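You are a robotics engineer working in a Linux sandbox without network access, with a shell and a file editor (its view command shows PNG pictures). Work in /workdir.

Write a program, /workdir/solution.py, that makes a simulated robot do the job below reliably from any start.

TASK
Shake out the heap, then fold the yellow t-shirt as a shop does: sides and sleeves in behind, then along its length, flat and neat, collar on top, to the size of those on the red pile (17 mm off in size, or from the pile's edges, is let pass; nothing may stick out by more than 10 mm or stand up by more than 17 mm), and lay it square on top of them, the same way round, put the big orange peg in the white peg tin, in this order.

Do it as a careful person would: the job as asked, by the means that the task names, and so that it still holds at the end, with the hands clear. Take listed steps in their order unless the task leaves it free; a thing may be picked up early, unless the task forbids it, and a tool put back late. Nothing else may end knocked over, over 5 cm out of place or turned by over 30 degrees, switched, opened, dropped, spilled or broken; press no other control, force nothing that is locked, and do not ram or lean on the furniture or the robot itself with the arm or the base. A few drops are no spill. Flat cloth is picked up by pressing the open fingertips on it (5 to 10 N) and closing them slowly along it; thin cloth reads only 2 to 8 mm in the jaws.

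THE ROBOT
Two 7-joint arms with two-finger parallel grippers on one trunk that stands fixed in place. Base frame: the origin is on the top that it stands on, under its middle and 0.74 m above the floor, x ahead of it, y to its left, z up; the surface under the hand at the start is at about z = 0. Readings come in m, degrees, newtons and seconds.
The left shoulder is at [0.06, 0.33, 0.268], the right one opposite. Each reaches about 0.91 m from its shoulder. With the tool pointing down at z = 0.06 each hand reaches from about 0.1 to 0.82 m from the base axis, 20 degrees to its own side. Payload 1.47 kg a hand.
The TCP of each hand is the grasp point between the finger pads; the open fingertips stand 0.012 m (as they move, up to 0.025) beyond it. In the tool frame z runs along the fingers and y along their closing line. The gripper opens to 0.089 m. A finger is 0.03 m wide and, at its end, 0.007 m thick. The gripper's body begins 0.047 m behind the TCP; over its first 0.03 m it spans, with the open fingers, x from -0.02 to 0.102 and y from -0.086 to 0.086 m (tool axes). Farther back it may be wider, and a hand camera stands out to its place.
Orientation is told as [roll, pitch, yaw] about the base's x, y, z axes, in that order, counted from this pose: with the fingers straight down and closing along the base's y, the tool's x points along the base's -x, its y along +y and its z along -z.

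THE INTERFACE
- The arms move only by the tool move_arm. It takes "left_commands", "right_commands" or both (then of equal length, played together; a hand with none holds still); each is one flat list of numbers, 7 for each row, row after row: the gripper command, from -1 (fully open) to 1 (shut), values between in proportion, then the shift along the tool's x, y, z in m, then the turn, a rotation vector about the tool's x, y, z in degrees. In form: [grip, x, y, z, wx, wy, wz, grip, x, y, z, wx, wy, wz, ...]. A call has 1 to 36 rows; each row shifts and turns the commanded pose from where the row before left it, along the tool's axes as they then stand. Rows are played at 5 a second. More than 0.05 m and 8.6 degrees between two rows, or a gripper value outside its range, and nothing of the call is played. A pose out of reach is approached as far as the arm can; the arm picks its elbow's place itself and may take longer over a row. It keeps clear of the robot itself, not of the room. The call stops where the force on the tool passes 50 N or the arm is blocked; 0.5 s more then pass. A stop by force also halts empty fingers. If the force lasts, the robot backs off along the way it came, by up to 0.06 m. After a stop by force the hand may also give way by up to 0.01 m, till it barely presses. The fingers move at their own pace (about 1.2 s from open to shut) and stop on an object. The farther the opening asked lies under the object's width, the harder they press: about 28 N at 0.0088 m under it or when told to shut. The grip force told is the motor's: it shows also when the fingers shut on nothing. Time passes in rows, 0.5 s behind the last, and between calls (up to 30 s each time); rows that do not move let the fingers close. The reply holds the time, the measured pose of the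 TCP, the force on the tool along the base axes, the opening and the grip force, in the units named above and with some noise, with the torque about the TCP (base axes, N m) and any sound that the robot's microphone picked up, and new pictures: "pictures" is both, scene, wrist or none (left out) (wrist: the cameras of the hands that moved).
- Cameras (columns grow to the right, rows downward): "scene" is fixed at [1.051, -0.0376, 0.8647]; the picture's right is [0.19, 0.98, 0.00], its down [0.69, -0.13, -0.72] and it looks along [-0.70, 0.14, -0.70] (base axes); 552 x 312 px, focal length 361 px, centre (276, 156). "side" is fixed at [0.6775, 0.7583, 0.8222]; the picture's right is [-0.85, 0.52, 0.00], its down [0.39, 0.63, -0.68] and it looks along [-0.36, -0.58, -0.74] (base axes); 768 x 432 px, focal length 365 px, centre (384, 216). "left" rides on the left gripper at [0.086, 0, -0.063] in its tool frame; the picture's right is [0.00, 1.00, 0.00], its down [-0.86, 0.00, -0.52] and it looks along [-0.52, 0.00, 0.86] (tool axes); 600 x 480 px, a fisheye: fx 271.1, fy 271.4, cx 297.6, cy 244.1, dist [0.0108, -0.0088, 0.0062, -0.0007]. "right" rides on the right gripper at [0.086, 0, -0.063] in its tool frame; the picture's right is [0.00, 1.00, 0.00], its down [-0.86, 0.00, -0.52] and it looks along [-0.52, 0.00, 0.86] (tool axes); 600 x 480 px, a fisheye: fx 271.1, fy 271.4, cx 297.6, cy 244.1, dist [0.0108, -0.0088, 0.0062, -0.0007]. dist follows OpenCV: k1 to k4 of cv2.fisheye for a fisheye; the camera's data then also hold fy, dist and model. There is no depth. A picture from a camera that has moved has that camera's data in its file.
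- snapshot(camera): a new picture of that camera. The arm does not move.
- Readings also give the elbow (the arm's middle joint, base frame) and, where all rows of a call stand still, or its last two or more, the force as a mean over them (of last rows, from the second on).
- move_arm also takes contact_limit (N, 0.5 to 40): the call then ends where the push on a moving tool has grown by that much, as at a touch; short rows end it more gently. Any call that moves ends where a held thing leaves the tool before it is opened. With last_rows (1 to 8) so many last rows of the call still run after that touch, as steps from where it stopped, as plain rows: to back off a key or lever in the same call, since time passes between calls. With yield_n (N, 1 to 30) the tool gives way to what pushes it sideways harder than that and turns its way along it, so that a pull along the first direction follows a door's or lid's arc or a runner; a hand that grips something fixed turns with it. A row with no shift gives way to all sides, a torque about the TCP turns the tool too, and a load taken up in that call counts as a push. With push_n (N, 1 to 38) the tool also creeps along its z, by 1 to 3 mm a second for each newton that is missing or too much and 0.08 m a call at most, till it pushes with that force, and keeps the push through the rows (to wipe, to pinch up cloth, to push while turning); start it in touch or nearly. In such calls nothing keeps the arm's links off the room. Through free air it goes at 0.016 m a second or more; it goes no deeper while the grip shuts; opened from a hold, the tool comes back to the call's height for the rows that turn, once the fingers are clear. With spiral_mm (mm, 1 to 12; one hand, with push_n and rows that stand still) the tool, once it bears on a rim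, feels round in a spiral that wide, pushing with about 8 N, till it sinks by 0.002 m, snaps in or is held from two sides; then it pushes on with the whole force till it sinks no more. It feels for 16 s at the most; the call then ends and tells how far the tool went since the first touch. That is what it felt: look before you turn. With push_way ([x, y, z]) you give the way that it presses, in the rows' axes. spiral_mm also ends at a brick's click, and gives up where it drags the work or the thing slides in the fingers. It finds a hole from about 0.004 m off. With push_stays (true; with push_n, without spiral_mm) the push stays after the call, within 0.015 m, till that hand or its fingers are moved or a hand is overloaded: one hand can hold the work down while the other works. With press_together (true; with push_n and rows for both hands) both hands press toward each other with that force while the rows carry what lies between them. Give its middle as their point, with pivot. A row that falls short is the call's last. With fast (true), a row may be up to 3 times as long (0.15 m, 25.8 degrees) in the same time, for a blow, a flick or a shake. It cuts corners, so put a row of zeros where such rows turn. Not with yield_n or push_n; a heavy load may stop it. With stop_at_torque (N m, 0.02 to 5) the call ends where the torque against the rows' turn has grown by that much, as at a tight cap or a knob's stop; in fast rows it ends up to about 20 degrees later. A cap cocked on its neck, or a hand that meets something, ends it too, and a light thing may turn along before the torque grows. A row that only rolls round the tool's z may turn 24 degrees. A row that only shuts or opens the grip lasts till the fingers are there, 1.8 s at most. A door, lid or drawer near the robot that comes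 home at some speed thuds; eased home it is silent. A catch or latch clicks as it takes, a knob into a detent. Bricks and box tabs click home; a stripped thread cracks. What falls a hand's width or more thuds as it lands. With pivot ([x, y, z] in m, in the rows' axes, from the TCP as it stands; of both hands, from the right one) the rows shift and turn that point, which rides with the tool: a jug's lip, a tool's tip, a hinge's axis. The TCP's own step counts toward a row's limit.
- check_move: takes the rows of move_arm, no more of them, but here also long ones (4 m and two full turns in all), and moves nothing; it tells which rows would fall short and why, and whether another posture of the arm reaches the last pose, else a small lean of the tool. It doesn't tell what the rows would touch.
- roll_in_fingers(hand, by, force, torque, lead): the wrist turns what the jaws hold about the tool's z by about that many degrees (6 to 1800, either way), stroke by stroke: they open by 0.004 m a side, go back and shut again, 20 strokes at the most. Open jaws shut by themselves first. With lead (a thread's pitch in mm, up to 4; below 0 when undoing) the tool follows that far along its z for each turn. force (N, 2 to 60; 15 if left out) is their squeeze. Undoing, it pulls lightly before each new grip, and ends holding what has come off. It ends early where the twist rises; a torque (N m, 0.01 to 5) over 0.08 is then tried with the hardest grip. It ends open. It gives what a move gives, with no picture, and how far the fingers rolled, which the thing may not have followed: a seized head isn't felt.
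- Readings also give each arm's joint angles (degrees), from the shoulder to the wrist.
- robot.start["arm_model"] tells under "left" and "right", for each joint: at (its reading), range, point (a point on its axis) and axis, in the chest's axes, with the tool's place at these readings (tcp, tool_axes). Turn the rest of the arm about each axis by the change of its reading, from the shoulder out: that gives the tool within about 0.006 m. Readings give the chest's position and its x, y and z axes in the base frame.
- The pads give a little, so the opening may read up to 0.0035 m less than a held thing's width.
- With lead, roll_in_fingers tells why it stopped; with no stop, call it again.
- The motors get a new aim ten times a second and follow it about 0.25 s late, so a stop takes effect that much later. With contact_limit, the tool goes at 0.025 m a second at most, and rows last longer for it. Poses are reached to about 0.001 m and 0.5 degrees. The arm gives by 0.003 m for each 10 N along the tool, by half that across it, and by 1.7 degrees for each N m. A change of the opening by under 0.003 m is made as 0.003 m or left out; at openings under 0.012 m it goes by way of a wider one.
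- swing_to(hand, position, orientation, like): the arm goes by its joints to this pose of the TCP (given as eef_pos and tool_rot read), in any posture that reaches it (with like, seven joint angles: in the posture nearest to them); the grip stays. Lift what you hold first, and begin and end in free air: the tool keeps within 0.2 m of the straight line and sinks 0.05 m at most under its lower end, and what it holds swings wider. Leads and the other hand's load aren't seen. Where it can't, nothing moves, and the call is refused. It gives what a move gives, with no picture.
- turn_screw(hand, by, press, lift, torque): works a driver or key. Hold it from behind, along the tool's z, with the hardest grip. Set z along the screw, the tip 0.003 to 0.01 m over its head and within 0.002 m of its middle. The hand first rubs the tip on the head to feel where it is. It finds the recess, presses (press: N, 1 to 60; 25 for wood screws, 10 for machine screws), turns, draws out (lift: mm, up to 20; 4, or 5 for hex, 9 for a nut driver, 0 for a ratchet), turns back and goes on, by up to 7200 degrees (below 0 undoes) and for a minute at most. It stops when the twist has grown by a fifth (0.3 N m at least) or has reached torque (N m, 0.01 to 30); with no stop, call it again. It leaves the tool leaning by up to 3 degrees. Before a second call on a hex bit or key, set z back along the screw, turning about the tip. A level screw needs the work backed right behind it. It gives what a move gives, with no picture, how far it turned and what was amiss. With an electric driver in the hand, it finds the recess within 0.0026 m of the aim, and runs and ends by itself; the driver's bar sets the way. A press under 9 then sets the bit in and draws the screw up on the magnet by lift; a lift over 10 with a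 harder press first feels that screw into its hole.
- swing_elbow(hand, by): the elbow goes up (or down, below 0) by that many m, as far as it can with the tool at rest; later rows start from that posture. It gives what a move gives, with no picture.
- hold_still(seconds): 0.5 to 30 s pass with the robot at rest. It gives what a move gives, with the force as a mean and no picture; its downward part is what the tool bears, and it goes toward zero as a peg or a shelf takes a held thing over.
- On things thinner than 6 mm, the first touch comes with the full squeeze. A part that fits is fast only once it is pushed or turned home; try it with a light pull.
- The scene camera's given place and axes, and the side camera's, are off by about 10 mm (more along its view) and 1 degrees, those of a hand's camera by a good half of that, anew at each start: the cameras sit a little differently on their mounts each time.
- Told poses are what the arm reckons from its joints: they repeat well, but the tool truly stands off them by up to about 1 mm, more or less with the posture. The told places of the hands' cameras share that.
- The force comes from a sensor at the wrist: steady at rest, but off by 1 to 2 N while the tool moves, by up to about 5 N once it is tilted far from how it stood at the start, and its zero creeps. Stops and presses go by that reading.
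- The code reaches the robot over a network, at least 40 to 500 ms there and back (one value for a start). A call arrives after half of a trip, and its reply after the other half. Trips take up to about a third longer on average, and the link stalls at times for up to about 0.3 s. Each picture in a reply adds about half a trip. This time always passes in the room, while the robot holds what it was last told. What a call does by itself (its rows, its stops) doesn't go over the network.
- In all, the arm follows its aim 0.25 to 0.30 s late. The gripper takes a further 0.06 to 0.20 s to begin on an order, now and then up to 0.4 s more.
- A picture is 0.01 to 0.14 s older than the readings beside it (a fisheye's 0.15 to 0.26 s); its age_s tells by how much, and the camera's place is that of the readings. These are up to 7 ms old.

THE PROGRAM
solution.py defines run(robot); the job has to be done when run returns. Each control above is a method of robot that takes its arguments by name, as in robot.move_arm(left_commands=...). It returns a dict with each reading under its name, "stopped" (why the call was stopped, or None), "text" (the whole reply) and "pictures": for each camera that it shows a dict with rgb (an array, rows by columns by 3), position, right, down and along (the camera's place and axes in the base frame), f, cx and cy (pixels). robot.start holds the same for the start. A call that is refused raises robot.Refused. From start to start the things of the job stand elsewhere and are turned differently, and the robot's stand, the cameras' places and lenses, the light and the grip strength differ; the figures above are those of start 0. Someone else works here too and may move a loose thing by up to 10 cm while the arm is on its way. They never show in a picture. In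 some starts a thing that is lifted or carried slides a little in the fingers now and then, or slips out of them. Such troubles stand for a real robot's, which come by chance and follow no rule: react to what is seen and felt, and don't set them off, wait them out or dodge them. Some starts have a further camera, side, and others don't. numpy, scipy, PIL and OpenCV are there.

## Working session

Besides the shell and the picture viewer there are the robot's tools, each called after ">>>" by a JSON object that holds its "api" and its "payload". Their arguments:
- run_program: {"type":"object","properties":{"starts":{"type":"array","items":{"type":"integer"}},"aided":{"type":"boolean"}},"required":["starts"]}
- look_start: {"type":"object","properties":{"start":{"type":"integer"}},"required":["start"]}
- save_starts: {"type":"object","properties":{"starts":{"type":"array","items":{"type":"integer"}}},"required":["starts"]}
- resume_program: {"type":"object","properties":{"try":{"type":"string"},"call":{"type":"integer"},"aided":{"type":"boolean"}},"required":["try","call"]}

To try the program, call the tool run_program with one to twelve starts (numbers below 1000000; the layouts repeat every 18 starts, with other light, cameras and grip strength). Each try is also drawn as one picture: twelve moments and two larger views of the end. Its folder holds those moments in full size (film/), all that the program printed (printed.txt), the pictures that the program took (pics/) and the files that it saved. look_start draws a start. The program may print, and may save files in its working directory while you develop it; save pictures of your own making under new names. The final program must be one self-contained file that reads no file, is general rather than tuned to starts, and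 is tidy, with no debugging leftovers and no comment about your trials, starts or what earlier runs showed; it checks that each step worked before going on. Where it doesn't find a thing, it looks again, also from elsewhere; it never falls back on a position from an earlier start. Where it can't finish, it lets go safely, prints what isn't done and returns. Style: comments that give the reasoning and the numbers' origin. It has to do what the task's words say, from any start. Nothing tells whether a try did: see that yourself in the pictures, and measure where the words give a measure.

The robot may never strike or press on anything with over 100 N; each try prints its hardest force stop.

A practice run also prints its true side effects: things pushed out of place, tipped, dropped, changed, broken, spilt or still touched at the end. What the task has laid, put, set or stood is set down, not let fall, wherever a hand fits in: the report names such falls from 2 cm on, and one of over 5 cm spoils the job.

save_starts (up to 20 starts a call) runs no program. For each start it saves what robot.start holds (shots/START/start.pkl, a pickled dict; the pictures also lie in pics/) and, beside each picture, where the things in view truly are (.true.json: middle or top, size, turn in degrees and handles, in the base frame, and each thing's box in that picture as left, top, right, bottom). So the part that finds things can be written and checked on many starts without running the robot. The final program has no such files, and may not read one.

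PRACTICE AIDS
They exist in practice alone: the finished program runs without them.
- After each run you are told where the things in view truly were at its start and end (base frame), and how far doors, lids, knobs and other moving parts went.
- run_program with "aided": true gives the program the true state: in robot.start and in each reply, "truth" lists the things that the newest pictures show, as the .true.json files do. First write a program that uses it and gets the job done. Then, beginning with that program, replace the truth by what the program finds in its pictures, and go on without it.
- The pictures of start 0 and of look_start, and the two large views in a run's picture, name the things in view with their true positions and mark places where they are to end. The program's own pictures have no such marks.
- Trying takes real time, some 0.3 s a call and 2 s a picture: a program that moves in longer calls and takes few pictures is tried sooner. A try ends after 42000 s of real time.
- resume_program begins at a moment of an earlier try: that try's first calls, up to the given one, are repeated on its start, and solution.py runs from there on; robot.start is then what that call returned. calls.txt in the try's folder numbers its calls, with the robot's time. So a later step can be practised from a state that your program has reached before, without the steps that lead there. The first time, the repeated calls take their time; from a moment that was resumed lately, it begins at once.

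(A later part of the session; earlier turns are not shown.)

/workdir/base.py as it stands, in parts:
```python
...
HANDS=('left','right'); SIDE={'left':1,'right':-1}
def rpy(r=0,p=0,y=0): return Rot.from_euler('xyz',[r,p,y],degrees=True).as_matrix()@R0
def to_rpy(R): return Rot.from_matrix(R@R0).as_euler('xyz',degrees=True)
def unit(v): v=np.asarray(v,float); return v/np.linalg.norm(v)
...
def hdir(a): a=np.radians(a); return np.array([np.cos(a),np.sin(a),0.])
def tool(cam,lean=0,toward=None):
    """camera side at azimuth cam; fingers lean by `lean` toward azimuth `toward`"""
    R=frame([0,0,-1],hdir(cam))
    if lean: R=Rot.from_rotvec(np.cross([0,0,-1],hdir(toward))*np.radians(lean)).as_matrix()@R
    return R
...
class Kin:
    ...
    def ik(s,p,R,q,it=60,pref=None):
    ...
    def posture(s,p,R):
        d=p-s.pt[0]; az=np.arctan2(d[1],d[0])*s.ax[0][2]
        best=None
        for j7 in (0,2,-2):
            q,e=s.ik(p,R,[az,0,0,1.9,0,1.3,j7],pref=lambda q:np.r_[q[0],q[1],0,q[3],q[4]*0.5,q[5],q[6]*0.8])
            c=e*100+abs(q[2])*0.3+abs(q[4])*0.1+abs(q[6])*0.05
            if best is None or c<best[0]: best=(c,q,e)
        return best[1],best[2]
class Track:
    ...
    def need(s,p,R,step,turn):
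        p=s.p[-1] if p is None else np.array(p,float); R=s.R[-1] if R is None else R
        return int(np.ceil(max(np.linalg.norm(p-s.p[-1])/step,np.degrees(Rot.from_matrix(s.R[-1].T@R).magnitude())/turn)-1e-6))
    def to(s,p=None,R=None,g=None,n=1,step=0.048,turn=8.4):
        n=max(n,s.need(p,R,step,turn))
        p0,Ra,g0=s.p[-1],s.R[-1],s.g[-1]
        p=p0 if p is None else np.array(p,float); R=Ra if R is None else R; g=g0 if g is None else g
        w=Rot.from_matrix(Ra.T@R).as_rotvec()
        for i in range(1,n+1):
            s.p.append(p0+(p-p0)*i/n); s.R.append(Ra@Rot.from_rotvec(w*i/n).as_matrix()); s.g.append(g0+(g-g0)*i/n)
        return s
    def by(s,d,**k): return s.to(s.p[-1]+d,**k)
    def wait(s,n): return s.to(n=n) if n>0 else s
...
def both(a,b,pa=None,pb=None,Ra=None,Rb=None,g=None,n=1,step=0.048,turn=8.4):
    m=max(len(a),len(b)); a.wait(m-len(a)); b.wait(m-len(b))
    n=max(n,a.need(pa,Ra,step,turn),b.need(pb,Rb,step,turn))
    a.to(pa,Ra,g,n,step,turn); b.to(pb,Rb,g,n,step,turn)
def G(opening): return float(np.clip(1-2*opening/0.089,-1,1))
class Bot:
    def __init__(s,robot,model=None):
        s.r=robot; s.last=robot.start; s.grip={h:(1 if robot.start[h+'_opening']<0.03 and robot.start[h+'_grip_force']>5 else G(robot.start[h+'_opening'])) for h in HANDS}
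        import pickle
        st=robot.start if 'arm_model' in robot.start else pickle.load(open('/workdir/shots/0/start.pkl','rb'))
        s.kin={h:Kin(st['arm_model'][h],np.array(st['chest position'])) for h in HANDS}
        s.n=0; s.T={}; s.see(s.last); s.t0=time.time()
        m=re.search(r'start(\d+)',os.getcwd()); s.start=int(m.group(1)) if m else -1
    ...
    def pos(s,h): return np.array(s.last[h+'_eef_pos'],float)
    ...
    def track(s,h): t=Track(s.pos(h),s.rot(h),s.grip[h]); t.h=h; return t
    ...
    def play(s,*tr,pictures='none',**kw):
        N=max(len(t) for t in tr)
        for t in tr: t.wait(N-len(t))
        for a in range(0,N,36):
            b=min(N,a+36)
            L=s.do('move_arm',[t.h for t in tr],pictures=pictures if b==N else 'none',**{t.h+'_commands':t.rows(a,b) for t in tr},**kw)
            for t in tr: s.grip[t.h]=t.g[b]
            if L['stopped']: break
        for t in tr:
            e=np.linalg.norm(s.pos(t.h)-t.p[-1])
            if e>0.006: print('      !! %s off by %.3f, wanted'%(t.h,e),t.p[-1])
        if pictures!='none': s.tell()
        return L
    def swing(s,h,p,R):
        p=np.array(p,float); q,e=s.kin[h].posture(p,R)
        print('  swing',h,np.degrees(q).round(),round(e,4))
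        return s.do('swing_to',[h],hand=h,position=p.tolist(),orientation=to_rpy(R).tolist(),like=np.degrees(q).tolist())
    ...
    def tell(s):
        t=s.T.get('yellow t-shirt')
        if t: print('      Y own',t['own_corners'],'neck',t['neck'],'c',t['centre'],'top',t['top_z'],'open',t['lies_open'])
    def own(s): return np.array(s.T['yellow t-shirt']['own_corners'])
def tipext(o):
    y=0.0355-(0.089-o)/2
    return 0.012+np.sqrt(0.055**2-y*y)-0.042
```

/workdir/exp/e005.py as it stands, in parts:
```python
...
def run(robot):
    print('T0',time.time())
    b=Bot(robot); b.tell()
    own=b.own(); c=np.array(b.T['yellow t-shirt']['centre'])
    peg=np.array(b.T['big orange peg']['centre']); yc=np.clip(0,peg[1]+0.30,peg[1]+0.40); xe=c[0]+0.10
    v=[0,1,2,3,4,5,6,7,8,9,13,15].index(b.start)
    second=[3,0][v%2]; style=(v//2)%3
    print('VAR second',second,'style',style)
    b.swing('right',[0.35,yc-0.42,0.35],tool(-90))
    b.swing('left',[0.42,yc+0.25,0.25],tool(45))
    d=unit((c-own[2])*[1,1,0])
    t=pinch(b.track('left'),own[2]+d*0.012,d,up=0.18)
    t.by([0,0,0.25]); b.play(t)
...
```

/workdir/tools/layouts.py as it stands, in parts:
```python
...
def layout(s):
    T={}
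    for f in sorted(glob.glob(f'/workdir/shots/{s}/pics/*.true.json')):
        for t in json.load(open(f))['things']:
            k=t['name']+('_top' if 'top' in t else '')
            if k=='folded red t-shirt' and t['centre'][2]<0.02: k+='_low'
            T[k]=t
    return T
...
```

```bash
cd /workdir
python - <<'E'
import re
s=open('base.py').read()
s=s.replace("""        for a in range(0,N,36):
            b=min(N,a+36)""","""        K=int(np.ceil(N/np.ceil(N/kw.pop('most',28))))
        for a in range(0,N,K):
            b=min(N,a+K)""")
s=s.replace("print('      Y own',","print('      Y corners',t['corners'],'\\n      Y own',")
open('base.py','w').write(s)
E
cat > solution.py <<'E'
import sys,os,contextlib,traceback,pickle
sys.path.insert(0,'/workdir')
from base import *
UP=np.array([0,0,1.]); TIP=0.0245
def azim(d): return np.degrees(np.arctan2(d[1],d[0]))
def flat(p): return np.array([p[0],p[1],0.])
def camfor(d,mid): return (azim(d)+90-mid+90)%180-90+mid
def tip(t,p,R=None,**k):
    R=t.R[-1] if R is None else R
    return t.to(np.array(p)-R[:,2]*TIP,R,**k)
def tipof(t): return t.p[-1]+t.R[-1][:,2]*TIP
def sync(*ts):
    m=max(len(t) for t in ts)
    for t in ts: t.wait(m-len(t))
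def pinch(items,o=0.036,inside=0.024,up=0.08,z=0.0):
    """items: (track, edge point, inward dir, cam)"""
    for t,p,d,cam in items:
        c=flat(p)+d*(inside-o/2); t.to(c+UP*up,tool(cam),g=G(o))
    sync(*[i[0] for i in items])
    for t,p,d,cam in items:
        c=flat(p)+d*(inside-o/2)
        t.to(c+UP*(0.04+z),step=0.045).to(c+UP*(tipext(o)+z),n=1).wait(1)
        n=int(round(o/0.012))
        for k in range(n): t.to(c+d*o*0.4*(k+1)/n+UP*(z+tipext(max(0.02,o*(1-k/n)))),g=None if k else 1)
        t.wait(1)
    sync(*[i[0] for i in items])
def release(items,o=0.03,up=0.07):
    for t,d in items:
        t.to(g=G(o)); t.by(d*0.012+UP*0.004); t.by(d*0.012+UP*0.016); t.by(UP*up)
def arc(items,lean=0,zend=0.012,hf=0.75):
    """items: (track, end tip position, cam)"""
    L=max(np.linalg.norm(flat(e-tipof(t))) for t,e,c in items); n=max(5,int(np.ceil(L*1.35/0.036)))
    for t,e,cam in items:
        a=flat(tipof(t)); e=flat(e); l=np.linalg.norm(e-a)/2
        for k in range(1,n+1):
            f=np.pi*k/n; s=0.5*(k/n+(1-np.cos(f))/2)
            h=hf*l*np.sqrt(max(0,1-(2*s-1)**2))*0.5+hf*l*(1-abs(2*s-1))*0.6
            tip(t,a+(e-a)*s+UP*(h+zend*s+0.004*(s<1)),tool(cam,lean*k/n,azim(a-e)),step=0.05,turn=8.6)
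    sync(*[i[0] for i in items])
def run(robot):
    t0=time.time()
    with open('log.txt','w',buffering=1) as f, contextlib.redirect_stdout(f):
        try: job(robot)
        except Exception: traceback.print_exc(file=f); print(traceback.format_exc()[-300:],file=sys.stderr)
    print('real',int(time.time()-t0))
STARTS=[0,18,36,4,22,40,1,19,3,21,8,26]
def job(robot):
    b=Bot(robot); v=STARTS.index(b.start)
    side=['cuff','two','bottom','two','cuff','bottom','cuff','bottom','cuff','bottom','two','two'][v]
    length=['F3','F3','F3','F1','F1','F1','F1','F3','F3','F1','F3','F1'][v]
    lean=[0,30,30,0,30,0,30,0,30,30,0,30][v]
    print('VAR',side,length,lean)
    def tr(): return b.track('left'),b.track('right')
    b.swing('right',[0.36,-0.28,0.30],tool(-160,10,-160)); b.swing('left',[0.36,0.28,0.30],tool(160,10,160))
    for cam,z,le,dx,dy in ((160,0.30,10,0,0),(90,0.30,20,0,0),(0,0.30,20,-0.04,0),(-80,0.24,10,0,0.0),(45,0.20,15,0.05,-0.08)):
        l,r=tr(); both(l,r,[0.36+dx,0.28+dy,z],[0.36+dx,-0.28-dy,z],tool(cam,le,cam),tool(-cam,le,-cam)); l.wait(2); b.play(l,r,pictures='wrist')
    T=b.T; peg=np.array(T['big orange peg']['centre']); yc=np.clip(0,peg[1]+0.29,peg[1]+0.40); xe=T['teal swim shorts']['centre'][0]+0.135
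    # peg
    a=T['big orange peg']['yaw']; cam=(a+90)%180-90
    r=b.track('right').to(flat(peg)+UP*0.15,tool(cam,10,cam),g=G(0.045)).wait(2); b.play(r,pictures='wrist')
    peg=np.array(b.T['big orange peg']['centre'])
    r=b.track('right').to(flat(peg)+UP*0.06,tool(cam)).to(flat(peg)+UP*0.028,n=2).wait(1).to(g=G(0.008)).wait(1).by(UP*0.12); b.play(r,pictures='wrist')
    tin=flat(b.T['white peg tin']['centre'])
    r=b.track('right').to(tin+UP*0.14).wait(2); b.play(r,pictures='wrist')
    tin=flat(b.T['white peg tin']['centre'])
    r=b.track('right').to(tin+UP*0.09); b.play(r)
    r=b.track('right').to(tin+UP*0.030,n=3); b.play(r,contact_limit=4)
    r=b.track('right').to(g=G(0.028)).by(UP*0.12).wait(2); b.play(r,pictures='wrist')
    r=b.track('right').to([0.33,yc-0.45,0.30],tool(-90),g=-1); b.play(r)
    # first grasp
    own=b.own(); c=np.array(b.T['yellow t-shirt']['centre'])
    l=b.track('left').to(flat(c)+[-0.10,-0.08,0.22],tool(100,15,100)).wait(2); b.play(l,pictures='wrist')
    own=b.own(); c=np.array(b.T['yellow t-shirt']['centre'])
    d=unit(flat(c-own[2])); d=hdir(azim(d)+45); print('d',azim(d))
    l=b.track('left'); pinch([(l,own[2]+unit(flat(c-own[2]))*0.01,d,camfor(d,100))],o=0.05,inside=0.035,up=0.17)
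    l.by([-0.03,0,0.25]); b.play(l)
    ys=yc-0.20
    l=b.track('left').to([0.44,yc+0.08,0.56],tool(70,25,-35)).to([0.40,ys,0.54],tool(60,35,-50)).wait(3)
    b.play(l)
    l,r=tr(); l.to([0.40,ys+0.03,0.44],tool(60,25,-50)).to([0.41,ys+0.25,0.22],tool(80)).to([0.42,ys+0.43,0.11],tool(90)).wait(2)
    r.wait(len(l)-9).to([0.40,ys-0.03,0.22],tool(-90,15,-90)).wait(2)
    b.play(l,r,pictures='wrist')
    own=b.own(); d=unit(flat(b.pos('left')-own[3]))
    l,r=tr(); pinch([(r,own[3],d,camfor(d,-20))],o=0.045,inside=0.032); r.by(UP*0.04)
    x0=0.30
    both(l,r,[x0,yc+0.15,0.36],[x0,yc-0.15,0.36],tool(90),tool(-90)); b.play(l,r)
    l,r=tr(); both(l,r,[x0,yc+0.22,0.36],[x0,yc-0.22,0.36]); b.play(l,r,contact_limit=2,pictures='wrist')
    w=(b.pos('left')[1]-b.pos('right')[1])/2-0.01; print('WIDTH',2*w)
    l,r=tr()
    def go(x,z,**k): both(l,r,[x,yc+w,z],[x,yc-w,z],**k)
    go(0.24,0.33); go(0.26,0.26); go(0.46,0.07); go(0.52,0.036); l.wait(1); sync(l,r)
    release([(l,hdir(60)),(r,hdir(-60))]); b.play(l,r)
    def look(x,y,z=0.33,tag=''):
        l,r=tr(); both(l,r,[x,y+0.10,z],[x,y-0.10,z],tool(90,12,90),tool(-90,12,-90),g=-1); l.wait(2); print('LOOK',tag); b.play(l,r,pictures='wrist')
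    look(0.38,yc,tag='lay1')
    xh=xe-0.46 if length=='F1' else 0.22
    for attempt in range(2):
        own=b.own(); hl,hr=(own[0],own[1]) if own[0][1]>own[1][1] else (own[1],own[0])
        c=np.array(b.T['yellow t-shirt']['centre']); eu=unit(flat(hl-hr)); ev=np.cross(eu,UP); ev*=np.sign(ev@(c-hl))
        l,r=tr(); pinch([(l,hl-eu*0.018,ev,camfor(ev,90)),(r,hr+eu*0.018,ev,camfor(ev,-90))])
        w=0.120
        go(xh+0.15,0.22); go(xh+0.33,0.44); b.play(l,r)
        l,r=tr(); go(xh+0.36,0.44); l.wait(2); sync(l,r); go(xh+0.33,0.37); go(xh+0.08,0.09); go(xh+0.024,0.034); l.wait(1); sync(l,r)
        release([(l,hdir(180)),(r,hdir(180))]); b.play(l,r)
        look(xh+0.19,yc,tag='lay2')
        if b.T['yellow t-shirt']['lies_open']>0.85: break
    else: return
    own=b.own(); neck=flat(b.T['yellow t-shirt']['neck'])
    for dx,dy,cam in ((0.30,0.0,90),):
        l,r=tr(); both(l,r,neck+[-0.03,-0.04,0.12],[0.3,yc-0.33,0.3],tool(90,25,90),None); l.wait(2); b.play(l,r,pictures='wrist')
    l=b.track('left').to([xh+0.2,yc+0.2,0.15],tool(90)); b.play(l)
    ev=unit(flat(own[0]+own[1])/2-neck); eu=np.cross(ev,UP); eu*=np.sign(eu[1]); Lb=np.linalg.norm(flat(own[0]+own[1])/2-neck)+0.012
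    O=neck-ev*0.012; print('FRAME',O,ev,Lb)
    P=lambda u,v:O+eu*u+ev*v
    U=lambda p:(flat(p)-O)@eu
    tips={1:max(own[2:],key=U),-1:min(own[2:],key=U)}; hems={1:max(own[:2],key=U),-1:min(own[:2],key=U)}
    W=0.0945; AL=0.012
    def sleeve(s):
        f=0.5 if side!='bottom' else 0.8
        return flat(tips[s])+f*(-0.056*s*eu+0.075*ev)
    def target(t,s):
        a=flat(tipof(t)); return a+eu*(s*(2*W+AL)-2*U(a))
    park={'left':[0.36,yc+0.36,0.2],'right':[0.36,yc-0.36,0.2]}
    for s in (1,-1):
        h='left' if s>0 else 'right'; g='right' if s>0 else 'left'
        if side=='two':
            n_,f_=b.track(h),b.track(g); d=-s*eu
            cn=camfor(d,180*s*0.9); cf=camfor(d,0)
            n_.to([xh+0.02,yc+s*0.22,0.14],tool(cn)); f_.to([xh+0.24,yc-s*0.05,0.14],tool(cf)); sync(n_,f_); b.play(n_,f_)
            n_,f_=b.track(h),b.track(g)
            pinch([(n_,flat(hems[s])-ev*0.018,d,cn),(f_,sleeve(s),d,cf)])
            en,ef=target(n_,s),target(f_,s); n_.lean=0
            arc([(n_,en,cn),(f_,ef,cf)],lean=lean*0.5); release([(n_,d),(f_,d)]); b.play(n_,f_)
            look(xh+0.19,yc,tag='side%d'%s)
        else:
            t=b.track(h); o_=b.track(g).to(park[g]); d=-s*eu; cam=camfor(d,0)
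            t.to(sleeve(s)+UP*0.12,tool(cam)); b.play(t,o_)
            t=b.track(h); pinch([(t,sleeve(s),d,cam)]); arc([(t,target(t,s),cam)],lean=lean); release([(t,d)]); b.play(t)
    if side!='two':
        look(xh+0.19,yc,tag='sleeves')
        for s in (1,-1):
            h='left' if s>0 else 'right'; g='right' if s>0 else 'left'
            own=b.own(); hem=max(own[:2],key=lambda p:s*U(p))
            if abs(U(hem))<0.09: continue
            t=b.track(h); o_=b.track(g).to(park[g]); d=-s*eu; cam=camfor(d,0); p=flat(hem)-ev*(0.018 if s>0 else 0.06)
            t.to(p+UP*0.10,tool(cam)); b.play(t,o_)
            t=b.track(h); pinch([(t,p,d,cam)],o=0.03,inside=0.018+hem[2]); arc([(t,target(t,s)+d*0.015,cam)],lean=lean); release([(t,d)]); b.play(t)
        look(xh+0.19,yc,tag='hems')
    l,r=tr(); LF=0.229; AF=0.025
    if length=='F3':
        own=b.own(); vh=np.mean([(flat(p)-O)@ev for p in own[:2]]); d=-ev
        pinch([(l,P(0.07,vh),d,camfor(d,90)),(r,P(-0.07,vh),d,camfor(d,-90))],z=0.001)
        it=[(t,flat(tipof(t))+ev*(2*LF+AF-2*((flat(tipof(t))-O)@ev)),camfor(d,m)) for t,m in ((l,90),(r,-90))]
        arc(it,lean=lean,zend=0.022); release([(l,d),(r,d)]); b.play(l,r)
        look(xh+0.27,yc,0.25,tag='length')
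        e=P(0,LF); din=-ev; trail=-1
    else:
        d=ev
        pinch([(l,P(0.07,0.012),d,camfor(d,90)),(r,P(-0.07,0.012),d,camfor(d,-90))],o=0.045,inside=0.032,z=0.001)
        it=[(t,flat(tipof(t))+ev*(2*LF-AF-2*((flat(tipof(t))-O)@ev)),camfor(d,m)) for t,m in ((l,90),(r,-90))]
        arc(it,lean=lean,zend=0.016); release([(l,d),(r,d)]); b.play(l,r)
        look(xh+0.10,yc,0.25,tag='length')
        e=P(0,LF-AF); din=ev; trail=1
    cs=np.array(b.T['yellow t-shirt']['corners']); k=np.sort(cs[:,:2]@din[:2])[:2].mean(); print('END',e,e+din*(k-e@din)); e=e+din*(k-e@din)
    pile=[t for t in b.last['truth'] if t['name']=='folded red t-shirt'] or [b.T['folded red t-shirt']]
    pile=max(pile,key=lambda t:t['centre'][2]); pc=flat(pile['centre']); pd=hdir(pile['yaw']+90)
    cam=camfor(din,90); cam2=cam+((azim(pd*trail)-azim(din))%360-360)
    l,r=tr(); r.to(park['right']); ins=0.04
    pinch([(l,e,din,cam)],o=0.06,inside=ins,up=0.09,z=0.003); b.play(l,r)
    l=b.track('left'); a=flat(tipof(l)); tip(l,a+din*0.02+UP*0.06); tip(l,a+din*0.14+UP*0.22); tip(l,a+din*0.15+UP*0.30)
    r=b.track('right').to([a[0],yc-0.25,0.12],tool(-90,30,90)); b.play(l,r,pictures='wrist')
    end=pc-pd*(0.1145-ins+0.012); l=b.track('left')
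    mid=(cam+cam2)/2
    tip(l,(flat(tipof(l))+end+pd*0.2)/2+UP*0.30,tool(mid)); tip(l,end+pd*0.2+UP*0.30,tool(cam2)); b.play(l)
    l=b.track('left'); le=lean*(np.linalg.norm(end[:2]-[0.06,0.33])>0.24)*0.6
    tip(l,end+pd*0.18+UP*0.24); tip(l,end+pd*0.04+UP*0.10,tool(cam2,le,azim(pd)),step=0.035); tip(l,end+UP*0.062,step=0.025); l.wait(1)
    release([(l,-pd)],o=0.045); b.play(l)
    l=b.track('left').to(pc+UP*0.24-np.cross(UP,pd)*(-0.03),tool(cam2,25,cam2),g=-1).wait(2); print('LOOK final'); b.play(l,pictures='wrist')
    l=b.track('left').to(pc+UP*0.22+pd*0.0,tool(0,25,0),g=-1).wait(2); b.play(l,pictures='wrist')
    l=b.track('left').to(pc+UP*0.10+[0.08,-0.2,0],tool(-90,20,90),g=-1).wait(2); b.play(l,pictures='both')
E
cp solution.py exp/e011.py
cat > tools/mock.py <<'E'
"""kinematic mock: checks row limits and rough reach"""
import sys,pickle,json,os,numpy as np
sys.path.insert(0,'/workdir'); sys.path.insert(0,'/workdir/tools')
from base import *; from layouts import lay
class Mock:
    class Refused(Exception): pass
    def __init__(s,n,hook=None):
        s.start=pickle.load(open(f'/workdir/shots/{n%18}/start.pkl','rb')); s.T=lay(n%18); s.hook=hook
        s.T.setdefault('teal swim shorts',{'name':'teal swim shorts','centre':[0.595,-0.5,0]})
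        s.st={k:v for k,v in s.start.items() if k!='arm_model'}; s.start['truth']=s.truth(); s.n=0
        s.kin={h:Kin(s.start['arm_model'][h],np.array(s.start['chest position'])) for h in HANDS}
        s.q={h:np.radians(s.start[h+'_joint angles']) for h in HANDS}
    def truth(s): return [t for k,t in s.T.items() if not k.endswith('_low')]
    def out(s,dt):
        s.n+=1
        if s.hook: s.hook(s)
        s.st['clock']+=dt; return {**s.st,'text':'','stopped':None,'truth':s.truth()}
    def swing_to(s,hand,position,orientation,like):
        s.st[hand+'_eef_pos']=position; s.st[hand+'_tool_rot']=orientation; s.q[hand]=np.radians(like); return s.out(5)
    def move_arm(s,left_commands=None,right_commands=None,fast=False,**k):
        for h,c in (('left',left_commands),('right',right_commands)):
            if c is None: continue
            c=np.array(c).reshape(-1,7); assert 1<=len(c)<=36
            p=np.array(s.st[h+'_eef_pos'],float); R=rpy(*s.st[h+'_tool_rot']); worst=0
            for r in c:
                m=3 if fast else 1
                assert np.linalg.norm(r[1:4])<=0.05*m+1e-9 and np.linalg.norm(r[4:])<=8.6*m+1e-9 and abs(r[0])<=1,r
                p=p+R@r[1:4]; R=R@Rot.from_rotvec(r[4:],degrees=True).as_matrix()
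                s.q[h],e=s.kin[h].ik(p,R,s.q[h],it=24,pref=lambda q:np.r_[q[0],q[1],0,q[3],q[4]*0.8,q[5],q[6]])
                if e>max(worst,0.003): worst=e; wp=p,np.degrees(s.q[h]).round()
            if worst: print('MOCK call',s.n+1,h,'short %.3f'%worst,*wp,file=sys.stderr)
            s.st[h+'_eef_pos']=p.round(4).tolist(); s.st[h+'_tool_rot']=to_rpy(R).round(2).tolist(); s.st[h+'_joint angles']=np.degrees(s.q[h]).tolist()
        return s.out(len(c)*0.2+1)
E
cat > /tmp/m.py <<'E'
import sys,os; sys.path.insert(0,'/workdir/tools'); sys.path.insert(0,'/workdir')
from mock import *; import solution
for n in solution.STARTS:
    os.makedirs(f'/tmp/mk_start{n}',exist_ok=True); os.chdir(f'/tmp/mk_start{n}')
    def hook(s):
        log=open('log.txt').read(); Y=s.T['yellow t-shirt']; peg=s.T['big orange peg']['centre']; yc=np.clip(0,peg[1]+0.29,peg[1]+0.40)
        xh=0.22 if 'F3' in log[:40] else s.T['teal swim shorts']['centre'][0]+0.135-0.46
        if 'LOOK lay1' in log:
            Y['own_corners']=[[xh,yc-.14,0],[xh,yc+.14,0],[xh+.252,yc+.229,0],[xh+.252,yc-.229,0]]; Y['neck']=[xh+.373,yc,0]; Y['centre']=[xh+.2,yc,0]; Y['lies_open']=1
            a=xh+0.156 if 'F3' in log[:40] else xh-0.05
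            Y['corners']=[[a,yc-.1,0],[a,yc+.1,0],[a+.229,yc+.1,0],[a+.229,yc-.1,0]]
        elif s.n>19: Y['own_corners'][3]=[0.4,yc-0.17,0]
    m=Mock(n,hook); print('start',n); solution.run(m); print(m.st['clock'],m.n)
E
python /tmp/m.py 2>&1 | tail -70
```

```text
                                        ~~~~~~~~~~~~~~~~~^^^^^
  File "/workdir/tools/mock.py", line 33, in move_arm
    return s.out(len(c)*0.2+1)
                 ~~~^^^
TypeError: object of type 'NoneType' has no len()

; L=getattr(s.r,name)(**k); s.last={**s.last,**L}; s.n+=1; s.see(L); L=s.last
                                        ~~~~~~~~~~~~~~~~~^^^^^
  File "/workdir/tools/mock.py", line 33, in move_arm
    return s.out(len(c)*0.2+1)
                 ~~~^^^
TypeError: object of type 'NoneType' has no len()

; L=getattr(s.r,name)(**k); s.last={**s.last,**L}; s.n+=1; s.see(L); L=s.last
                                        ~~~~~~~~~~~~~~~~~^^^^^
  File "/workdir/tools/mock.py", line 33, in move_arm
    return s.out(len(c)*0.2+1)
                 ~~~^^^
TypeError: object of type 'NoneType' has no len()

; L=getattr(s.r,name)(**k); s.last={**s.last,**L}; s.n+=1; s.see(L); L=s.last
                                        ~~~~~~~~~~~~~~~~~^^^^^
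  File "/workdir/tools/mock.py", line 33, in move_arm
    return s.out(len(c)*0.2+1)
                 ~~~^^^
TypeError: object of type 'NoneType' has no len()

; L=getattr(s.r,name)(**k); s.last={**s.last,**L}; s.n+=1; s.see(L); L=s.last
                                        ~~~~~~~~~~~~~~~~~^^^^^
  File "/workdir/tools/mock.py", line 33, in move_arm
    return s.out(len(c)*0.2+1)
                 ~~~^^^
TypeError: object of type 'NoneType' has no len()

start 0
real 0
42.60000000000001 14
start 18
real 0
42.60000000000001 14
start 36
real 0
42.60000000000001 14
start 4
real 0
42.20000000000001 14
start 22
real 0
42.20000000000001 14
start 40
real 0
42.20000000000001 14
start 1
real 0
41.20000000000001 14
start 19
real 0
41.20000000000001 14
start 3
real 0
42.800000000000004 14
start 21
real 0
42.800000000000004 14
start 8
real 0
42.800000000000004 14
start 26
real 0
42.800000000000004 14
```

```bash
cd /workdir && sed -i 's/return s.out(len(c)\*0.2+1)/return s.out(len(left_commands or right_commands)\/7*0.2+1)/' tools/mock.py && python /tmp/m.py 2>&1 | tail -70 | cut -c1-200
```

```text
MOCK call 24 right short 0.618 [ 0.363 -0.104  0.288] [ 28. 116. -11.  -1. -40. 176.  74.]
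MOCK call 25 left short 0.027 [0.63 0.12 0.44] [ 20.  38.   0.  29.  -0. 112. 110.]
MOCK call 25 right short 0.611 [ 0.444 -0.12   0.195] [ 28. 116.   0.  -1.   2. 175. 120.]
MOCK call 26 right short 0.612 [ 0.397 -0.107  0.261] [ 28. 116.  -9.  -1. -19. 176. 100.]
MOCK call 27 left short 0.013 [ 0.613 -0.04   0.12 ] [ 42.  77. -10.  13.  -9. 105. 127.]
MOCK call 27 right short 0.726 [ 0.3  -0.33  0.3 ] [-41. 116. -33.  -1. -91. 176. -48.]
MOCK call 28 left short 0.588 [0.47 0.2  0.15] [ 21. 116.   1.  -1. -14. 173.  97.]
MOCK call 29 left short 1.073 [0.323 0.216 0.142] [173.  86.  55.  -1. 102. 147. 173.]
MOCK call 29 right short 1.371 [ 0.491 -0.075  0.155] [-173.   63. -104.   -1. -164.  -93.  173.]
MOCK call 30 left short 1.253 [0.288 0.134 0.024] [173.  78.  94.  -1. 168. 103. 173.]
MOCK call 30 right short 1.466 [0.485 0.181 0.025] [-173.   73.  -67.   -1. -130.  -93.  173.]
MOCK call 31 left short 1.395 [0.36  0.071 0.211] [173.  88.  90.  -1. 173.  67. 173.]
MOCK call 31 right short 1.385 [ 0.482 -0.017  0.143] [-173.   57.  -90.   -1. -150.  -93.  173.]
MOCK call 32 left short 1.459 [0.51 0.05 0.14] [ 173.   67.   82.   -1.  151.  -93. -173.]
MOCK call 32 right short 1.130 [ 0.445 -0.111  0.313] [-173.  104. -103.   -1. -173.  -93.  173.]
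MOCK call 33 left short 1.528 [ 0.485 -0.195  0.024] [ 173.   53.   96.   -1.  160.  -93. -173.]
MOCK call 33 right short 0.956 [ 0.288 -0.075  0.036] [-173.  108.  -95.   -1. -173.  -93.  173.]
MOCK call 34 left short 1.372 [0.478 0.032 0.177] [ 173.   70.  109.   -1.  167.  -93. -173.]
MOCK call 34 right short 1.153 [ 0.46 -0.1   0.33] [-173.   76.  -93.   -1. -164.  -93.  172.]
MOCK call 35 left short 1.393 [0.634 0.07  0.041] [ 173.  110.   98.   -1.  173.  -93. -173.]
MOCK call 35 right short 1.332 [ 0.616 -0.07   0.026] [-173.   79. -103.   -1. -169.  -93.  173.]
MOCK call 36 left short 1.303 [0.555 0.07  0.106] [ 173.  108.   90.   -1.  173.  -93. -173.]
MOCK call 36 right short 1.220 [ 0.528 -0.07   0.126] [-173.   73.  -88.   -1. -157.  -93.  173.]
MOCK call 37 left short 1.166 [0.37 0.1  0.25] [ 173.  110.   90.   -1.  173.  -93. -173.]
MOCK call 37 right short 1.095 [ 0.37 -0.1   0.25] [-173.   83.  -99.   -1. -169.  -93.  172.]
MOCK call 38 left short 1.247 [ 0.439 -0.     0.09 ] [ 173.  116.   90.   -1.  173.  -93. -173.]
MOCK call 38 right short 1.093 [ 0.36 -0.36  0.2 ] [-173.   83.  -96.   -1. -168.  -93.  172.]
MOCK call 39 left short 1.203 [0.405 0.    0.056] [ 173.  116.   84.   -1.  173.  -93. -173.]
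MOCK call 39 right short 1.092 [ 0.415 -0.25   0.12 ] [-173.   82. -104.   -1. -170.  -93.  172.]
MOCK call 40 left short 1.290 [0.314 0.074 0.325] [ 173.  116.   83.   -1.  173.  -93. -173.]
MOCK call 41 left short 1.107 [0.449 0.299 0.294] [ 173.  107.  102.   -1.  173.  -93. -173.]
MOCK call 42 left short 1.045 [0.358 0.357 0.24 ] [ 173.   81.   87.   -1.  162.  -93. -173.]
MOCK call 43 left short 1.244 [0.353 0.337 0.226] [ 173.   82.  103.   -1.  170.  -93. -165.]
MOCK call 44 left short 1.296 [0.363 0.295 0.2  ] [ 173.   40.   75.   -1.  133.  -93. -173.]
start 0
real 3
173.60000000000005 48
start 18
real 3
161.20000000000002 44
start 36
real 3
173.20000000000002 48
start 4
real 3
160.60000000000002 44
start 22
real 3
174.20000000000005 48
start 40
real 3
173.00000000000003 48
start 1
real 3
171.80000000000004 48
start 19
real 3
169.60000000000002 48
start 3
real 3
173.60000000000002 48
start 21
real 4
173.8 48
start 8
real 4
159.60000000000002 44
start 26
real 4
161.20000000000005 44
```

```bash
cd /workdir && cat >> base.py <<'E'
SHOULDER={h:np.array([0.06,0.33*SIDE[h],0.268]) for h in HANDS}
def stretch(h,p,R):
    q=np.asarray(p)-0.27*R[:,2]-SHOULDER[h]; a=q@R[:,2]
    return np.hypot(np.linalg.norm(q-a*R[:,2])-0.076,a)
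def wrist_turn(h,p,R):
    q=np.asarray(p)-0.27*R[:,2]-SHOULDER[h]; q=q-(q@R[:,2])*R[:,2]
    return np.degrees(np.arctan2(q@R[:,1],q@R[:,0]))
E
python - <<'E'
s=open('tools/mock.py').read()
a=s.index("                s.q[h],e=s.kin"); b=s.index("            s.st[h+'_eef_pos']=p.round")
s=s[:a]+"""                e=stretch(h,p,R); j=wrist_turn(h,p,R); s.j[h]+=(j-s.j[h]+180)%360-180
                bad=max(e-0.643,0.14-e,(abs(s.j[h])-170)/1000)
                if bad>worst: worst=bad; wp=p,round(e,3),round(s.j[h])
            if worst: print('MOCK call',s.n+1,h,*wp,file=sys.stderr)
"""+s[b:]
s=s.replace("s.q[hand]=np.radians(like);","s.q[hand]=np.radians(like); s.j[hand]=like[6]; assert abs(like[6]-wrist_turn(hand,position,rpy(*orientation)))<30,(like,wrist_turn(hand,position,rpy(*orientation)));").replace("s.n=0\n","s.n=0; s.j={}\n")
open('tools/mock.py','w').write(s)
E
python /tmp/m.py 2>&1 | tail -70 | cut -c1-200
```

```text
                                                   ^^^^^^^^^^^^^^^^^^^^^^^^^^^^^^^^^^^^^^^^^^^^^^^^^^^^^^^^^^^
AssertionError: ([-6.601654619917546, -26.61435380710688, 13.882758895129795, 128.20021471894466, 3.65371708538119, 87.45383939323241, 164.86518925299734], np.float64(-169.10263441138974))

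                                                   ^^^^^^^^^^^^^^^^^^^^^^^^^^^^^^^^^^^^^^^^^^^^^^^^^^^^^^^^^^^
AssertionError: ([-6.601654619917546, -26.61435380710688, 13.882758895129795, 128.20021471894466, 3.65371708538119, 87.45383939323241, 164.86518925299734], np.float64(-169.10263441138974))

                                                 ^^^^^^^^^^^^^^^^^^^^^^^^^^^^^^^^^^^^^^^^^^^^^^^^^^^^^^^^^^^
AssertionError: ([-6.565526800737997, -26.558132767689223, 13.856139285554255, 128.19133288852353, 3.6340772442540854, 87.4225914406094, 164.87754059939328], np.float64(-169.10263441138974))

                                                 ^^^^^^^^^^^^^^^^^^^^^^^^^^^^^^^^^^^^^^^^^^^^^^^^^^^^^^^^^^^
AssertionError: ([-6.565526800737997, -26.558132767689223, 13.856139285554255, 128.19133288852353, 3.6340772442540854, 87.4225914406094, 164.87754059939328], np.float64(-169.10263441138974))

                                                 ^^^^^^^^^^^^^^^^^^^^^^^^^^^^^^^^^^^^^^^^^^^^^^^^^^^^^^^^^^^
AssertionError: ([-6.565526800737997, -26.558132767689223, 13.856139285554255, 128.19133288852353, 3.6340772442540854, 87.4225914406094, 164.87754059939328], np.float64(-169.10263441138974))

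                                                  ^^^^^^^^^^^^^^^^^^^^^^^^^^^^^^^^^^^^^^^^^^^^^^^^^^^^^^^^^^^
AssertionError: ([-6.578676253197988, -26.59729332037075, 13.886393409729902, 128.19014768939985, 3.6577242803889534, 87.45749204776385, 164.8975363008209], np.float64(-169.10263441138974))

                                                  ^^^^^^^^^^^^^^^^^^^^^^^^^^^^^^^^^^^^^^^^^^^^^^^^^^^^^^^^^^^
AssertionError: ([-6.578676253197988, -26.59729332037075, 13.886393409729902, 128.19014768939985, 3.6577242803889534, 87.45749204776385, 164.8975363008209], np.float64(-169.10263441138974))

                                                   ^^^^^^^^^^^^^^^^^^^^^^^^^^^^^^^^^^^^^^^^^^^^^^^^^^^^^^^^^^^
AssertionError: ([-6.569940523272872, -26.58103279352222, 13.87086387373722, 128.20565404212792, 3.6452220849470502, 87.43234260120573, 164.8906645589666], np.float64(-169.10263441138974))

                                                   ^^^^^^^^^^^^^^^^^^^^^^^^^^^^^^^^^^^^^^^^^^^^^^^^^^^^^^^^^^^
AssertionError: ([-6.569940523272872, -26.58103279352222, 13.87086387373722, 128.20565404212792, 3.6452220849470502, 87.43234260120573, 164.8906645589666], np.float64(-169.10263441138974))

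                                                   ^^^^^^^^^^^^^^^^^^^^^^^^^^^^^^^^^^^^^^^^^^^^^^^^^^^^^^^^^^^
AssertionError: ([-6.612254396417802, -26.650640761387038, 13.894020575187763, 128.2485534105568, 3.672495731788269, 87.4404761758682, 164.86384643178135], np.float64(-169.10263441138974))

                                                   ^^^^^^^^^^^^^^^^^^^^^^^^^^^^^^^^^^^^^^^^^^^^^^^^^^^^^^^^^^^
AssertionError: ([-6.612254396417802, -26.650640761387038, 13.894020575187763, 128.2485534105568, 3.672495731788269, 87.4404761758682, 164.86384643178135], np.float64(-169.10263441138974))

start 0
real 0
0.0 0
start 18
real 0
0.0 0
start 36
real 0
0.0 0
start 4
real 0
0.0 0
start 22
real 0
0.0 0
start 40
real 0
0.0 0
start 1
real 0
0.0 0
start 19
real 0
0.0 0
start 3
real 0
0.0 0
start 21
real 0
0.0 0
start 8
real 0
0.0 0
start 26
real 0
0.0 0
```

```bash
cd /workdir && sed -i 's/np.arctan2(q@R\[:,1\],q@R\[:,0\])/np.arctan2(q@R[:,1],q@R[:,0])*J7/' base.py && python - <<'E'
import sys; sys.path.insert(0,'/workdir')
import base; base.J7=1
from base import *
import pickle
st=pickle.load(open('shots/0/start.pkl','rb'))
for h in HANDS:
    k=Kin(st['arm_model'][h],np.array(st['chest position']))
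    for p,c in (([0.4,0.1,0.1],45),([0.4,-0.1,0.1],-45)):
        p=np.array(p); q,e=k.posture(p,tool(c)); print(h,np.degrees(q).round(),wrist_turn(h,p,tool(c)))
E
```

```text
left [ 34.   1.  -0. 140.  -0.  40.  79.] 79.07719528013074
left [ 52.  23.  -0. 108.   0.  48.   7.] 6.6666598909013715
right [ 52.  23.  -0. 108.   0.  48.   7.] -6.6666598909013715
right [ 34.   1.  -0. 140.   0.  40.  79.] -79.07719528013074
```

```bash
cd /workdir && sed -i 's/\*J7/*SIDE[h]/' base.py && sed -i 's/tool(-160,10,-160)/tool(-140,10,-140)/; s/tool(160,10,160)/tool(140,10,140)/; s/((160,0.30,10,0,0)/((140,0.30,10,0,0)/' solution.py && python /tmp/m.py 2>&1 | grep -v -E "^(real|start|[0-9])" | cut -c1-200
```

```text
MOCK call 9 right [ 0.241 -0.28   0.028] 0.116 10
MOCK call 19 right [0.506 0.602 0.08 ] 0.96 78
MOCK call 20 right [0.504 0.593 0.024] 0.949 78
MOCK call 25 left [0.58 0.13 0.44] 0.653 111
MOCK call 25 right [ 0.58 -0.11  0.44] 0.659 113
MOCK call 45 left [0.136 0.564 0.106] 0.202 -182
MOCK call 46 left [0.174 0.561 0.198] 0.303 -174
MOCK call 9 right [ 0.241 -0.28   0.028] 0.116 10
MOCK call 19 right [0.506 0.602 0.08 ] 0.96 78
MOCK call 20 right [0.504 0.593 0.024] 0.949 78
MOCK call 25 left [0.58 0.13 0.44] 0.653 111
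MOCK call 25 right [ 0.58 -0.11  0.44] 0.659 113
MOCK call 29 left [0.24 0.23 0.14] 0.192 209
MOCK call 30 left [0.238 0.061 0.056] 0.316 241
MOCK call 31 left [0.252 0.065 0.143] 0.346 229
MOCK call 32 right [ 0.24 -0.21  0.14] 0.2 214
MOCK call 33 right [ 0.238 -0.041  0.056] 0.333 242
MOCK call 34 right [ 0.252 -0.045  0.143] 0.362 230
MOCK call 41 left [0.129 0.566 0.105] 0.215 -195
MOCK call 42 left [0.159 0.563 0.191] 0.287 -180
MOCK call 9 right [ 0.241 -0.28   0.028] 0.116 10
MOCK call 19 right [0.506 0.602 0.08 ] 0.96 78
MOCK call 20 right [0.504 0.593 0.024] 0.949 78
MOCK call 25 left [0.58 0.13 0.44] 0.653 111
MOCK call 25 right [ 0.58 -0.11  0.44] 0.659 113
MOCK call 45 left [0.129 0.566 0.105] 0.215 -195
MOCK call 46 left [0.159 0.563 0.191] 0.287 -180
MOCK call 19 right [0.557 0.543 0.08 ] 0.933 84
MOCK call 20 right [0.552 0.531 0.025] 0.916 84
MOCK call 24 left [0.6   0.125 0.44 ] 0.669 111
MOCK call 24 right [ 0.6   -0.115  0.44 ] 0.671 112
MOCK call 25 left [0.63  0.125 0.44 ] 0.69 110
MOCK call 25 right [ 0.63  -0.115  0.44 ] 0.693 111
MOCK call 27 left [ 0.613 -0.035  0.12 ] 0.669 125
MOCK call 29 left [0.29  0.225 0.14 ] 0.227 205
MOCK call 30 left [0.288 0.062 0.057] 0.282 230
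MOCK call 31 left [0.304 0.066 0.145] 0.325 219
MOCK call 32 right [ 0.29  -0.215  0.14 ] 0.23 207
MOCK call 33 right [ 0.288 -0.052  0.057] 0.289 231
MOCK call 34 right [ 0.304 -0.056  0.145] 0.331 220
MOCK call 19 right [0.557 0.543 0.08 ] 0.933 84
MOCK call 20 right [0.552 0.531 0.025] 0.916 84
MOCK call 24 left [0.6   0.125 0.44 ] 0.669 111
MOCK call 24 right [ 0.6   -0.115  0.44 ] 0.671 112
MOCK call 25 left [0.63  0.125 0.44 ] 0.69 110
MOCK call 25 right [ 0.63  -0.115  0.44 ] 0.693 111
MOCK call 27 left [ 0.613 -0.035  0.12 ] 0.669 125
MOCK call 40 left [0.225 0.075 0.057] 0.182 172
MOCK call 40 right [ 0.225 -0.065  0.057] 0.192 172
MOCK call 45 left [0.189 0.555 0.105] 0.194 -174
MOCK call 19 right [0.557 0.543 0.08 ] 0.933 84
MOCK call 20 right [0.552 0.531 0.025] 0.916 84
MOCK call 24 left [0.6   0.125 0.44 ] 0.669 111
MOCK call 24 right [ 0.6   -0.115  0.44 ] 0.671 112
MOCK call 25 left [0.63  0.125 0.44 ] 0.69 110
MOCK call 25 right [ 0.63  -0.115  0.44 ] 0.693 111
MOCK call 27 left [ 0.613 -0.035  0.12 ] 0.669 125
MOCK call 19 right [0.519 0.646 0.08 ] 1.006 79
MOCK call 20 right [0.515 0.633 0.025] 0.989 79
MOCK call 24 left [0.6   0.156 0.44 ] 0.661 108
MOCK call 24 right [ 0.6   -0.084  0.44 ] 0.68 114
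MOCK call 25 left [0.63  0.156 0.44 ] 0.682 107
MOCK call 25 right [ 0.63  -0.084  0.44 ] 0.702 113
MOCK call 27 left [ 0.613 -0.004  0.12 ] 0.649 123
MOCK call 40 left [0.225 0.106 0.057] 0.151 170
MOCK call 40 right [ 0.225 -0.034  0.057] 0.222 173
MOCK call 45 left [0.232 0.478 0.089] 0.095 -113
MOCK call 19 right [0.519 0.646 0.08 ] 1.006 79
MOCK call 20 right [0.515 0.633 0.025] 0.989 79
MOCK call 24 right [ 0.55  -0.084  0.44 ] 0.647 117
MOCK call 25 left [0.58  0.156 0.44 ] 0.647 109
MOCK call 25 right [ 0.58  -0.084  0.44 ] 0.667 115
MOCK call 19 right [0.564 0.664 0.08 ] 1.042 85
MOCK call 20 right [0.559 0.652 0.025] 1.026 85
MOCK call 24 left [0.226 0.198 0.024] 0.139 128
MOCK call 24 right [ 0.55  -0.044  0.44 ] 0.661 120
MOCK call 25 right [ 0.58  -0.044  0.44 ] 0.681 119
MOCK call 35 left [0.238 0.213 0.025] 0.14 33
MOCK call 19 right [0.564 0.664 0.08 ] 1.042 85
MOCK call 20 right [0.559 0.652 0.025] 1.026 85
MOCK call 24 left [0.6   0.196 0.44 ] 0.653 104
MOCK call 24 right [ 0.6   -0.044  0.44 ] 0.694 118
MOCK call 25 left [0.63  0.196 0.44 ] 0.675 103
MOCK call 25 right [ 0.63  -0.044  0.44 ] 0.715 117
MOCK call 40 left [0.225 0.146 0.057] 0.112 168
MOCK call 40 right [0.225 0.006 0.057] 0.262 174
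MOCK call 19 right [0.525 0.494 0.08 ] 0.874 82
MOCK call 20 right [0.52  0.482 0.025] 0.858 82
MOCK call 25 left [0.58 0.12 0.44] 0.656 112
MOCK call 25 right [ 0.58 -0.12  0.44] 0.656 112
MOCK call 29 left [0.24 0.22 0.14] 0.196 211
MOCK call 30 left [0.238 0.057 0.057] 0.256 237
MOCK call 31 left [0.254 0.061 0.145] 0.3 226
MOCK call 32 right [ 0.24 -0.22  0.14] 0.196 211
MOCK call 33 right [ 0.238 -0.057  0.057] 0.256 237
MOCK call 34 right [ 0.254 -0.061  0.145] 0.3 226
MOCK call 19 right [0.525 0.494 0.08 ] 0.874 82
MOCK call 20 right [0.52  0.482 0.025] 0.858 82
MOCK call 24 left [0.6  0.12 0.44] 0.67 111
MOCK call 24 right [ 0.6  -0.12  0.44] 0.67 111
MOCK call 25 left [0.63 0.12 0.44] 0.691 110
MOCK call 25 right [ 0.63 -0.12  0.44] 0.691 110
MOCK call 27 left [ 0.613 -0.04   0.12 ] 0.672 126
MOCK call 29 left [0.29 0.22 0.14] 0.228 206
MOCK call 30 left [0.288 0.051 0.056] 0.349 235
MOCK call 31 left [0.302 0.055 0.143] 0.377 223
MOCK call 32 right [ 0.29 -0.22  0.14] 0.228 206
MOCK call 33 right [ 0.288 -0.051  0.056] 0.349 235
MOCK call 34 right [ 0.302 -0.055  0.143] 0.377 223
MOCK call 36 left [0.225 0.07  0.057] 0.187 172
MOCK call 36 right [ 0.225 -0.07   0.057] 0.187 172
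```

```bash
cd /workdir && python - <<'E'
s=open('base.py').read()
s=s.replace("""        n=max(n,s.need(p,R,step,turn))
        p0,Ra""","""        p,R=s.ease(p,R)
        n=max(n,s.need(p,R,step,turn))
        p0,Ra""")
s=s.replace("    def by(s,d","""    def ease(s,p,R):
        if p is None and R is None: return p,R
        p=s.p[-1] if p is None else np.array(p,float); R=s.R[-1] if R is None else R
        tp=p+R[:,2]*0.0245; ax=unit(np.cross([0,0,-1],(p-SHOULDER[s.h])*[1,1,0]))
        for k in range(45):
            e=stretch(s.h,p,R)
            if 0.11<e<0.638: break
            R=Rot.from_rotvec(ax*np.radians(1 if e>0.3 else -1)).as_matrix()@R; p=tp-R[:,2]*0.0245
        return p,R
    def by(s,d""")
s=s.replace("n=max(n,a.need(pa,Ra,step,turn),b.need(pb,Rb,step,turn))","pa,Ra=a.ease(pa,Ra); pb,Rb=b.ease(pb,Rb); n=max(n,a.need(pa,Ra,step,turn),b.need(pb,Rb,step,turn))")
open('base.py','w').write(s)
s=open('solution.py').read()
s=s.replace("cn=camfor(d,180*s*0.9)","cn=camfor(d,0)")
s=s.replace("cam=camfor(din,90); cam2=cam+((azim(pd*trail)-azim(din))%360-360)","cam=camfor(din,-90); cam2=cam+(azim(pd*trail)-azim(din))%360")
s=s.replace("both(l,r,[x,yc+w,z],[x,yc-w,z],**k)","both(l,r,[x,yc+w,z],[x,yc-w,z],tool(90),tool(-90),**k)")
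s=s.replace("l,r=tr(); r.to(park['right']); ins=0.04","l,r=tr(); both(l,r,None,park['right']); l.to(e+UP*0.2,tool(0)); b.play(l,r); l,r=tr(); ins=0.04")
s=s.replace("r=b.track('right').to([a[0],yc-0.25,0.12],tool(-90,30,90))","r=b.track('right').to([a[0]+0.05*np.sign(din[0]),yc-0.32,0.10],tool(-90,30,90))")
s=s.replace("xh=xe-0.46 if length=='F1' else 0.22","xh=xe-0.46 if length=='F1' else 0.23")
open('solution.py','w').write(s)
E
sed -i 's/s.n>19/s.n>17/; s/xh=0.22/xh=0.23/' /tmp/m.py; sed -i 's/0.14-e/0.105-e/' tools/mock.py; python /tmp/m.py 2>&1 | grep -v -E "^(real|[0-9])" | cut -c1-200
```

```text
MOCK call 40 left [0.225 0.075 0.057] 0.182 172
MOCK call 40 right [ 0.225 -0.065  0.057] 0.192 172
MOCK call 40 left [0.225 0.106 0.057] 0.151 170
MOCK call 40 right [ 0.225 -0.034  0.057] 0.222 173
MOCK call 40 right [0.225 0.006 0.057] 0.262 174
MOCK call 36 left [0.225 0.07  0.057] 0.187 172
MOCK call 36 right [ 0.225 -0.07   0.057] 0.187 172
start 0
start 18
start 36
start 4
start 22
start 40
start 1
start 19
start 3
start 21
start 8
start 26
```

```bash
cd /workdir && sed -i 's/arc(it,lean=lean,zend=0.016)/arc(it,lean=lean*0.4,zend=0.016)/' solution.py && python /tmp/m.py 2>&1 | grep -v -E "^(real|start)" | cut -c1-200 | tr '\n' ' '; tail -3 /tmp/mk_start0/log.txt; cp solution.py exp/e011.py
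```

```text
174.6 49 162.19999999999996 45 174.19999999999996 49 162.0 45 175.4 49 174.4 49 176.39999999999998 49 174.6 49 176.2 49 176.0 49 161.39999999999998 45 162.6 45       l [0.32, 0.326, 0.1] [0.0, -20.0, 90.0] F [0.0, 0.0, 0.0] o 0.0889 q [-4, -28, 13, 129, 1, 86, 148]
      Y corners [[0.386, np.float64(-0.09000000000000005), 0], [0.386, np.float64(0.10999999999999996), 0], [0.615, np.float64(0.10999999999999996), 0], [0.615, np.float64(-0.09000000000000005), 0]] 
      Y own [[0.23, np.float64(-0.13000000000000006), 0], [0.23, np.float64(0.14999999999999997), 0], [0.482, np.float64(0.23899999999999996), 0], [0.482, np.float64(-0.21900000000000006), 0]] neck [0.603, np.float64(0.009999999999999953), 0] c [0.43000000000000005, np.float64(0.009999999999999953), 0] top 0.111 open 1
```

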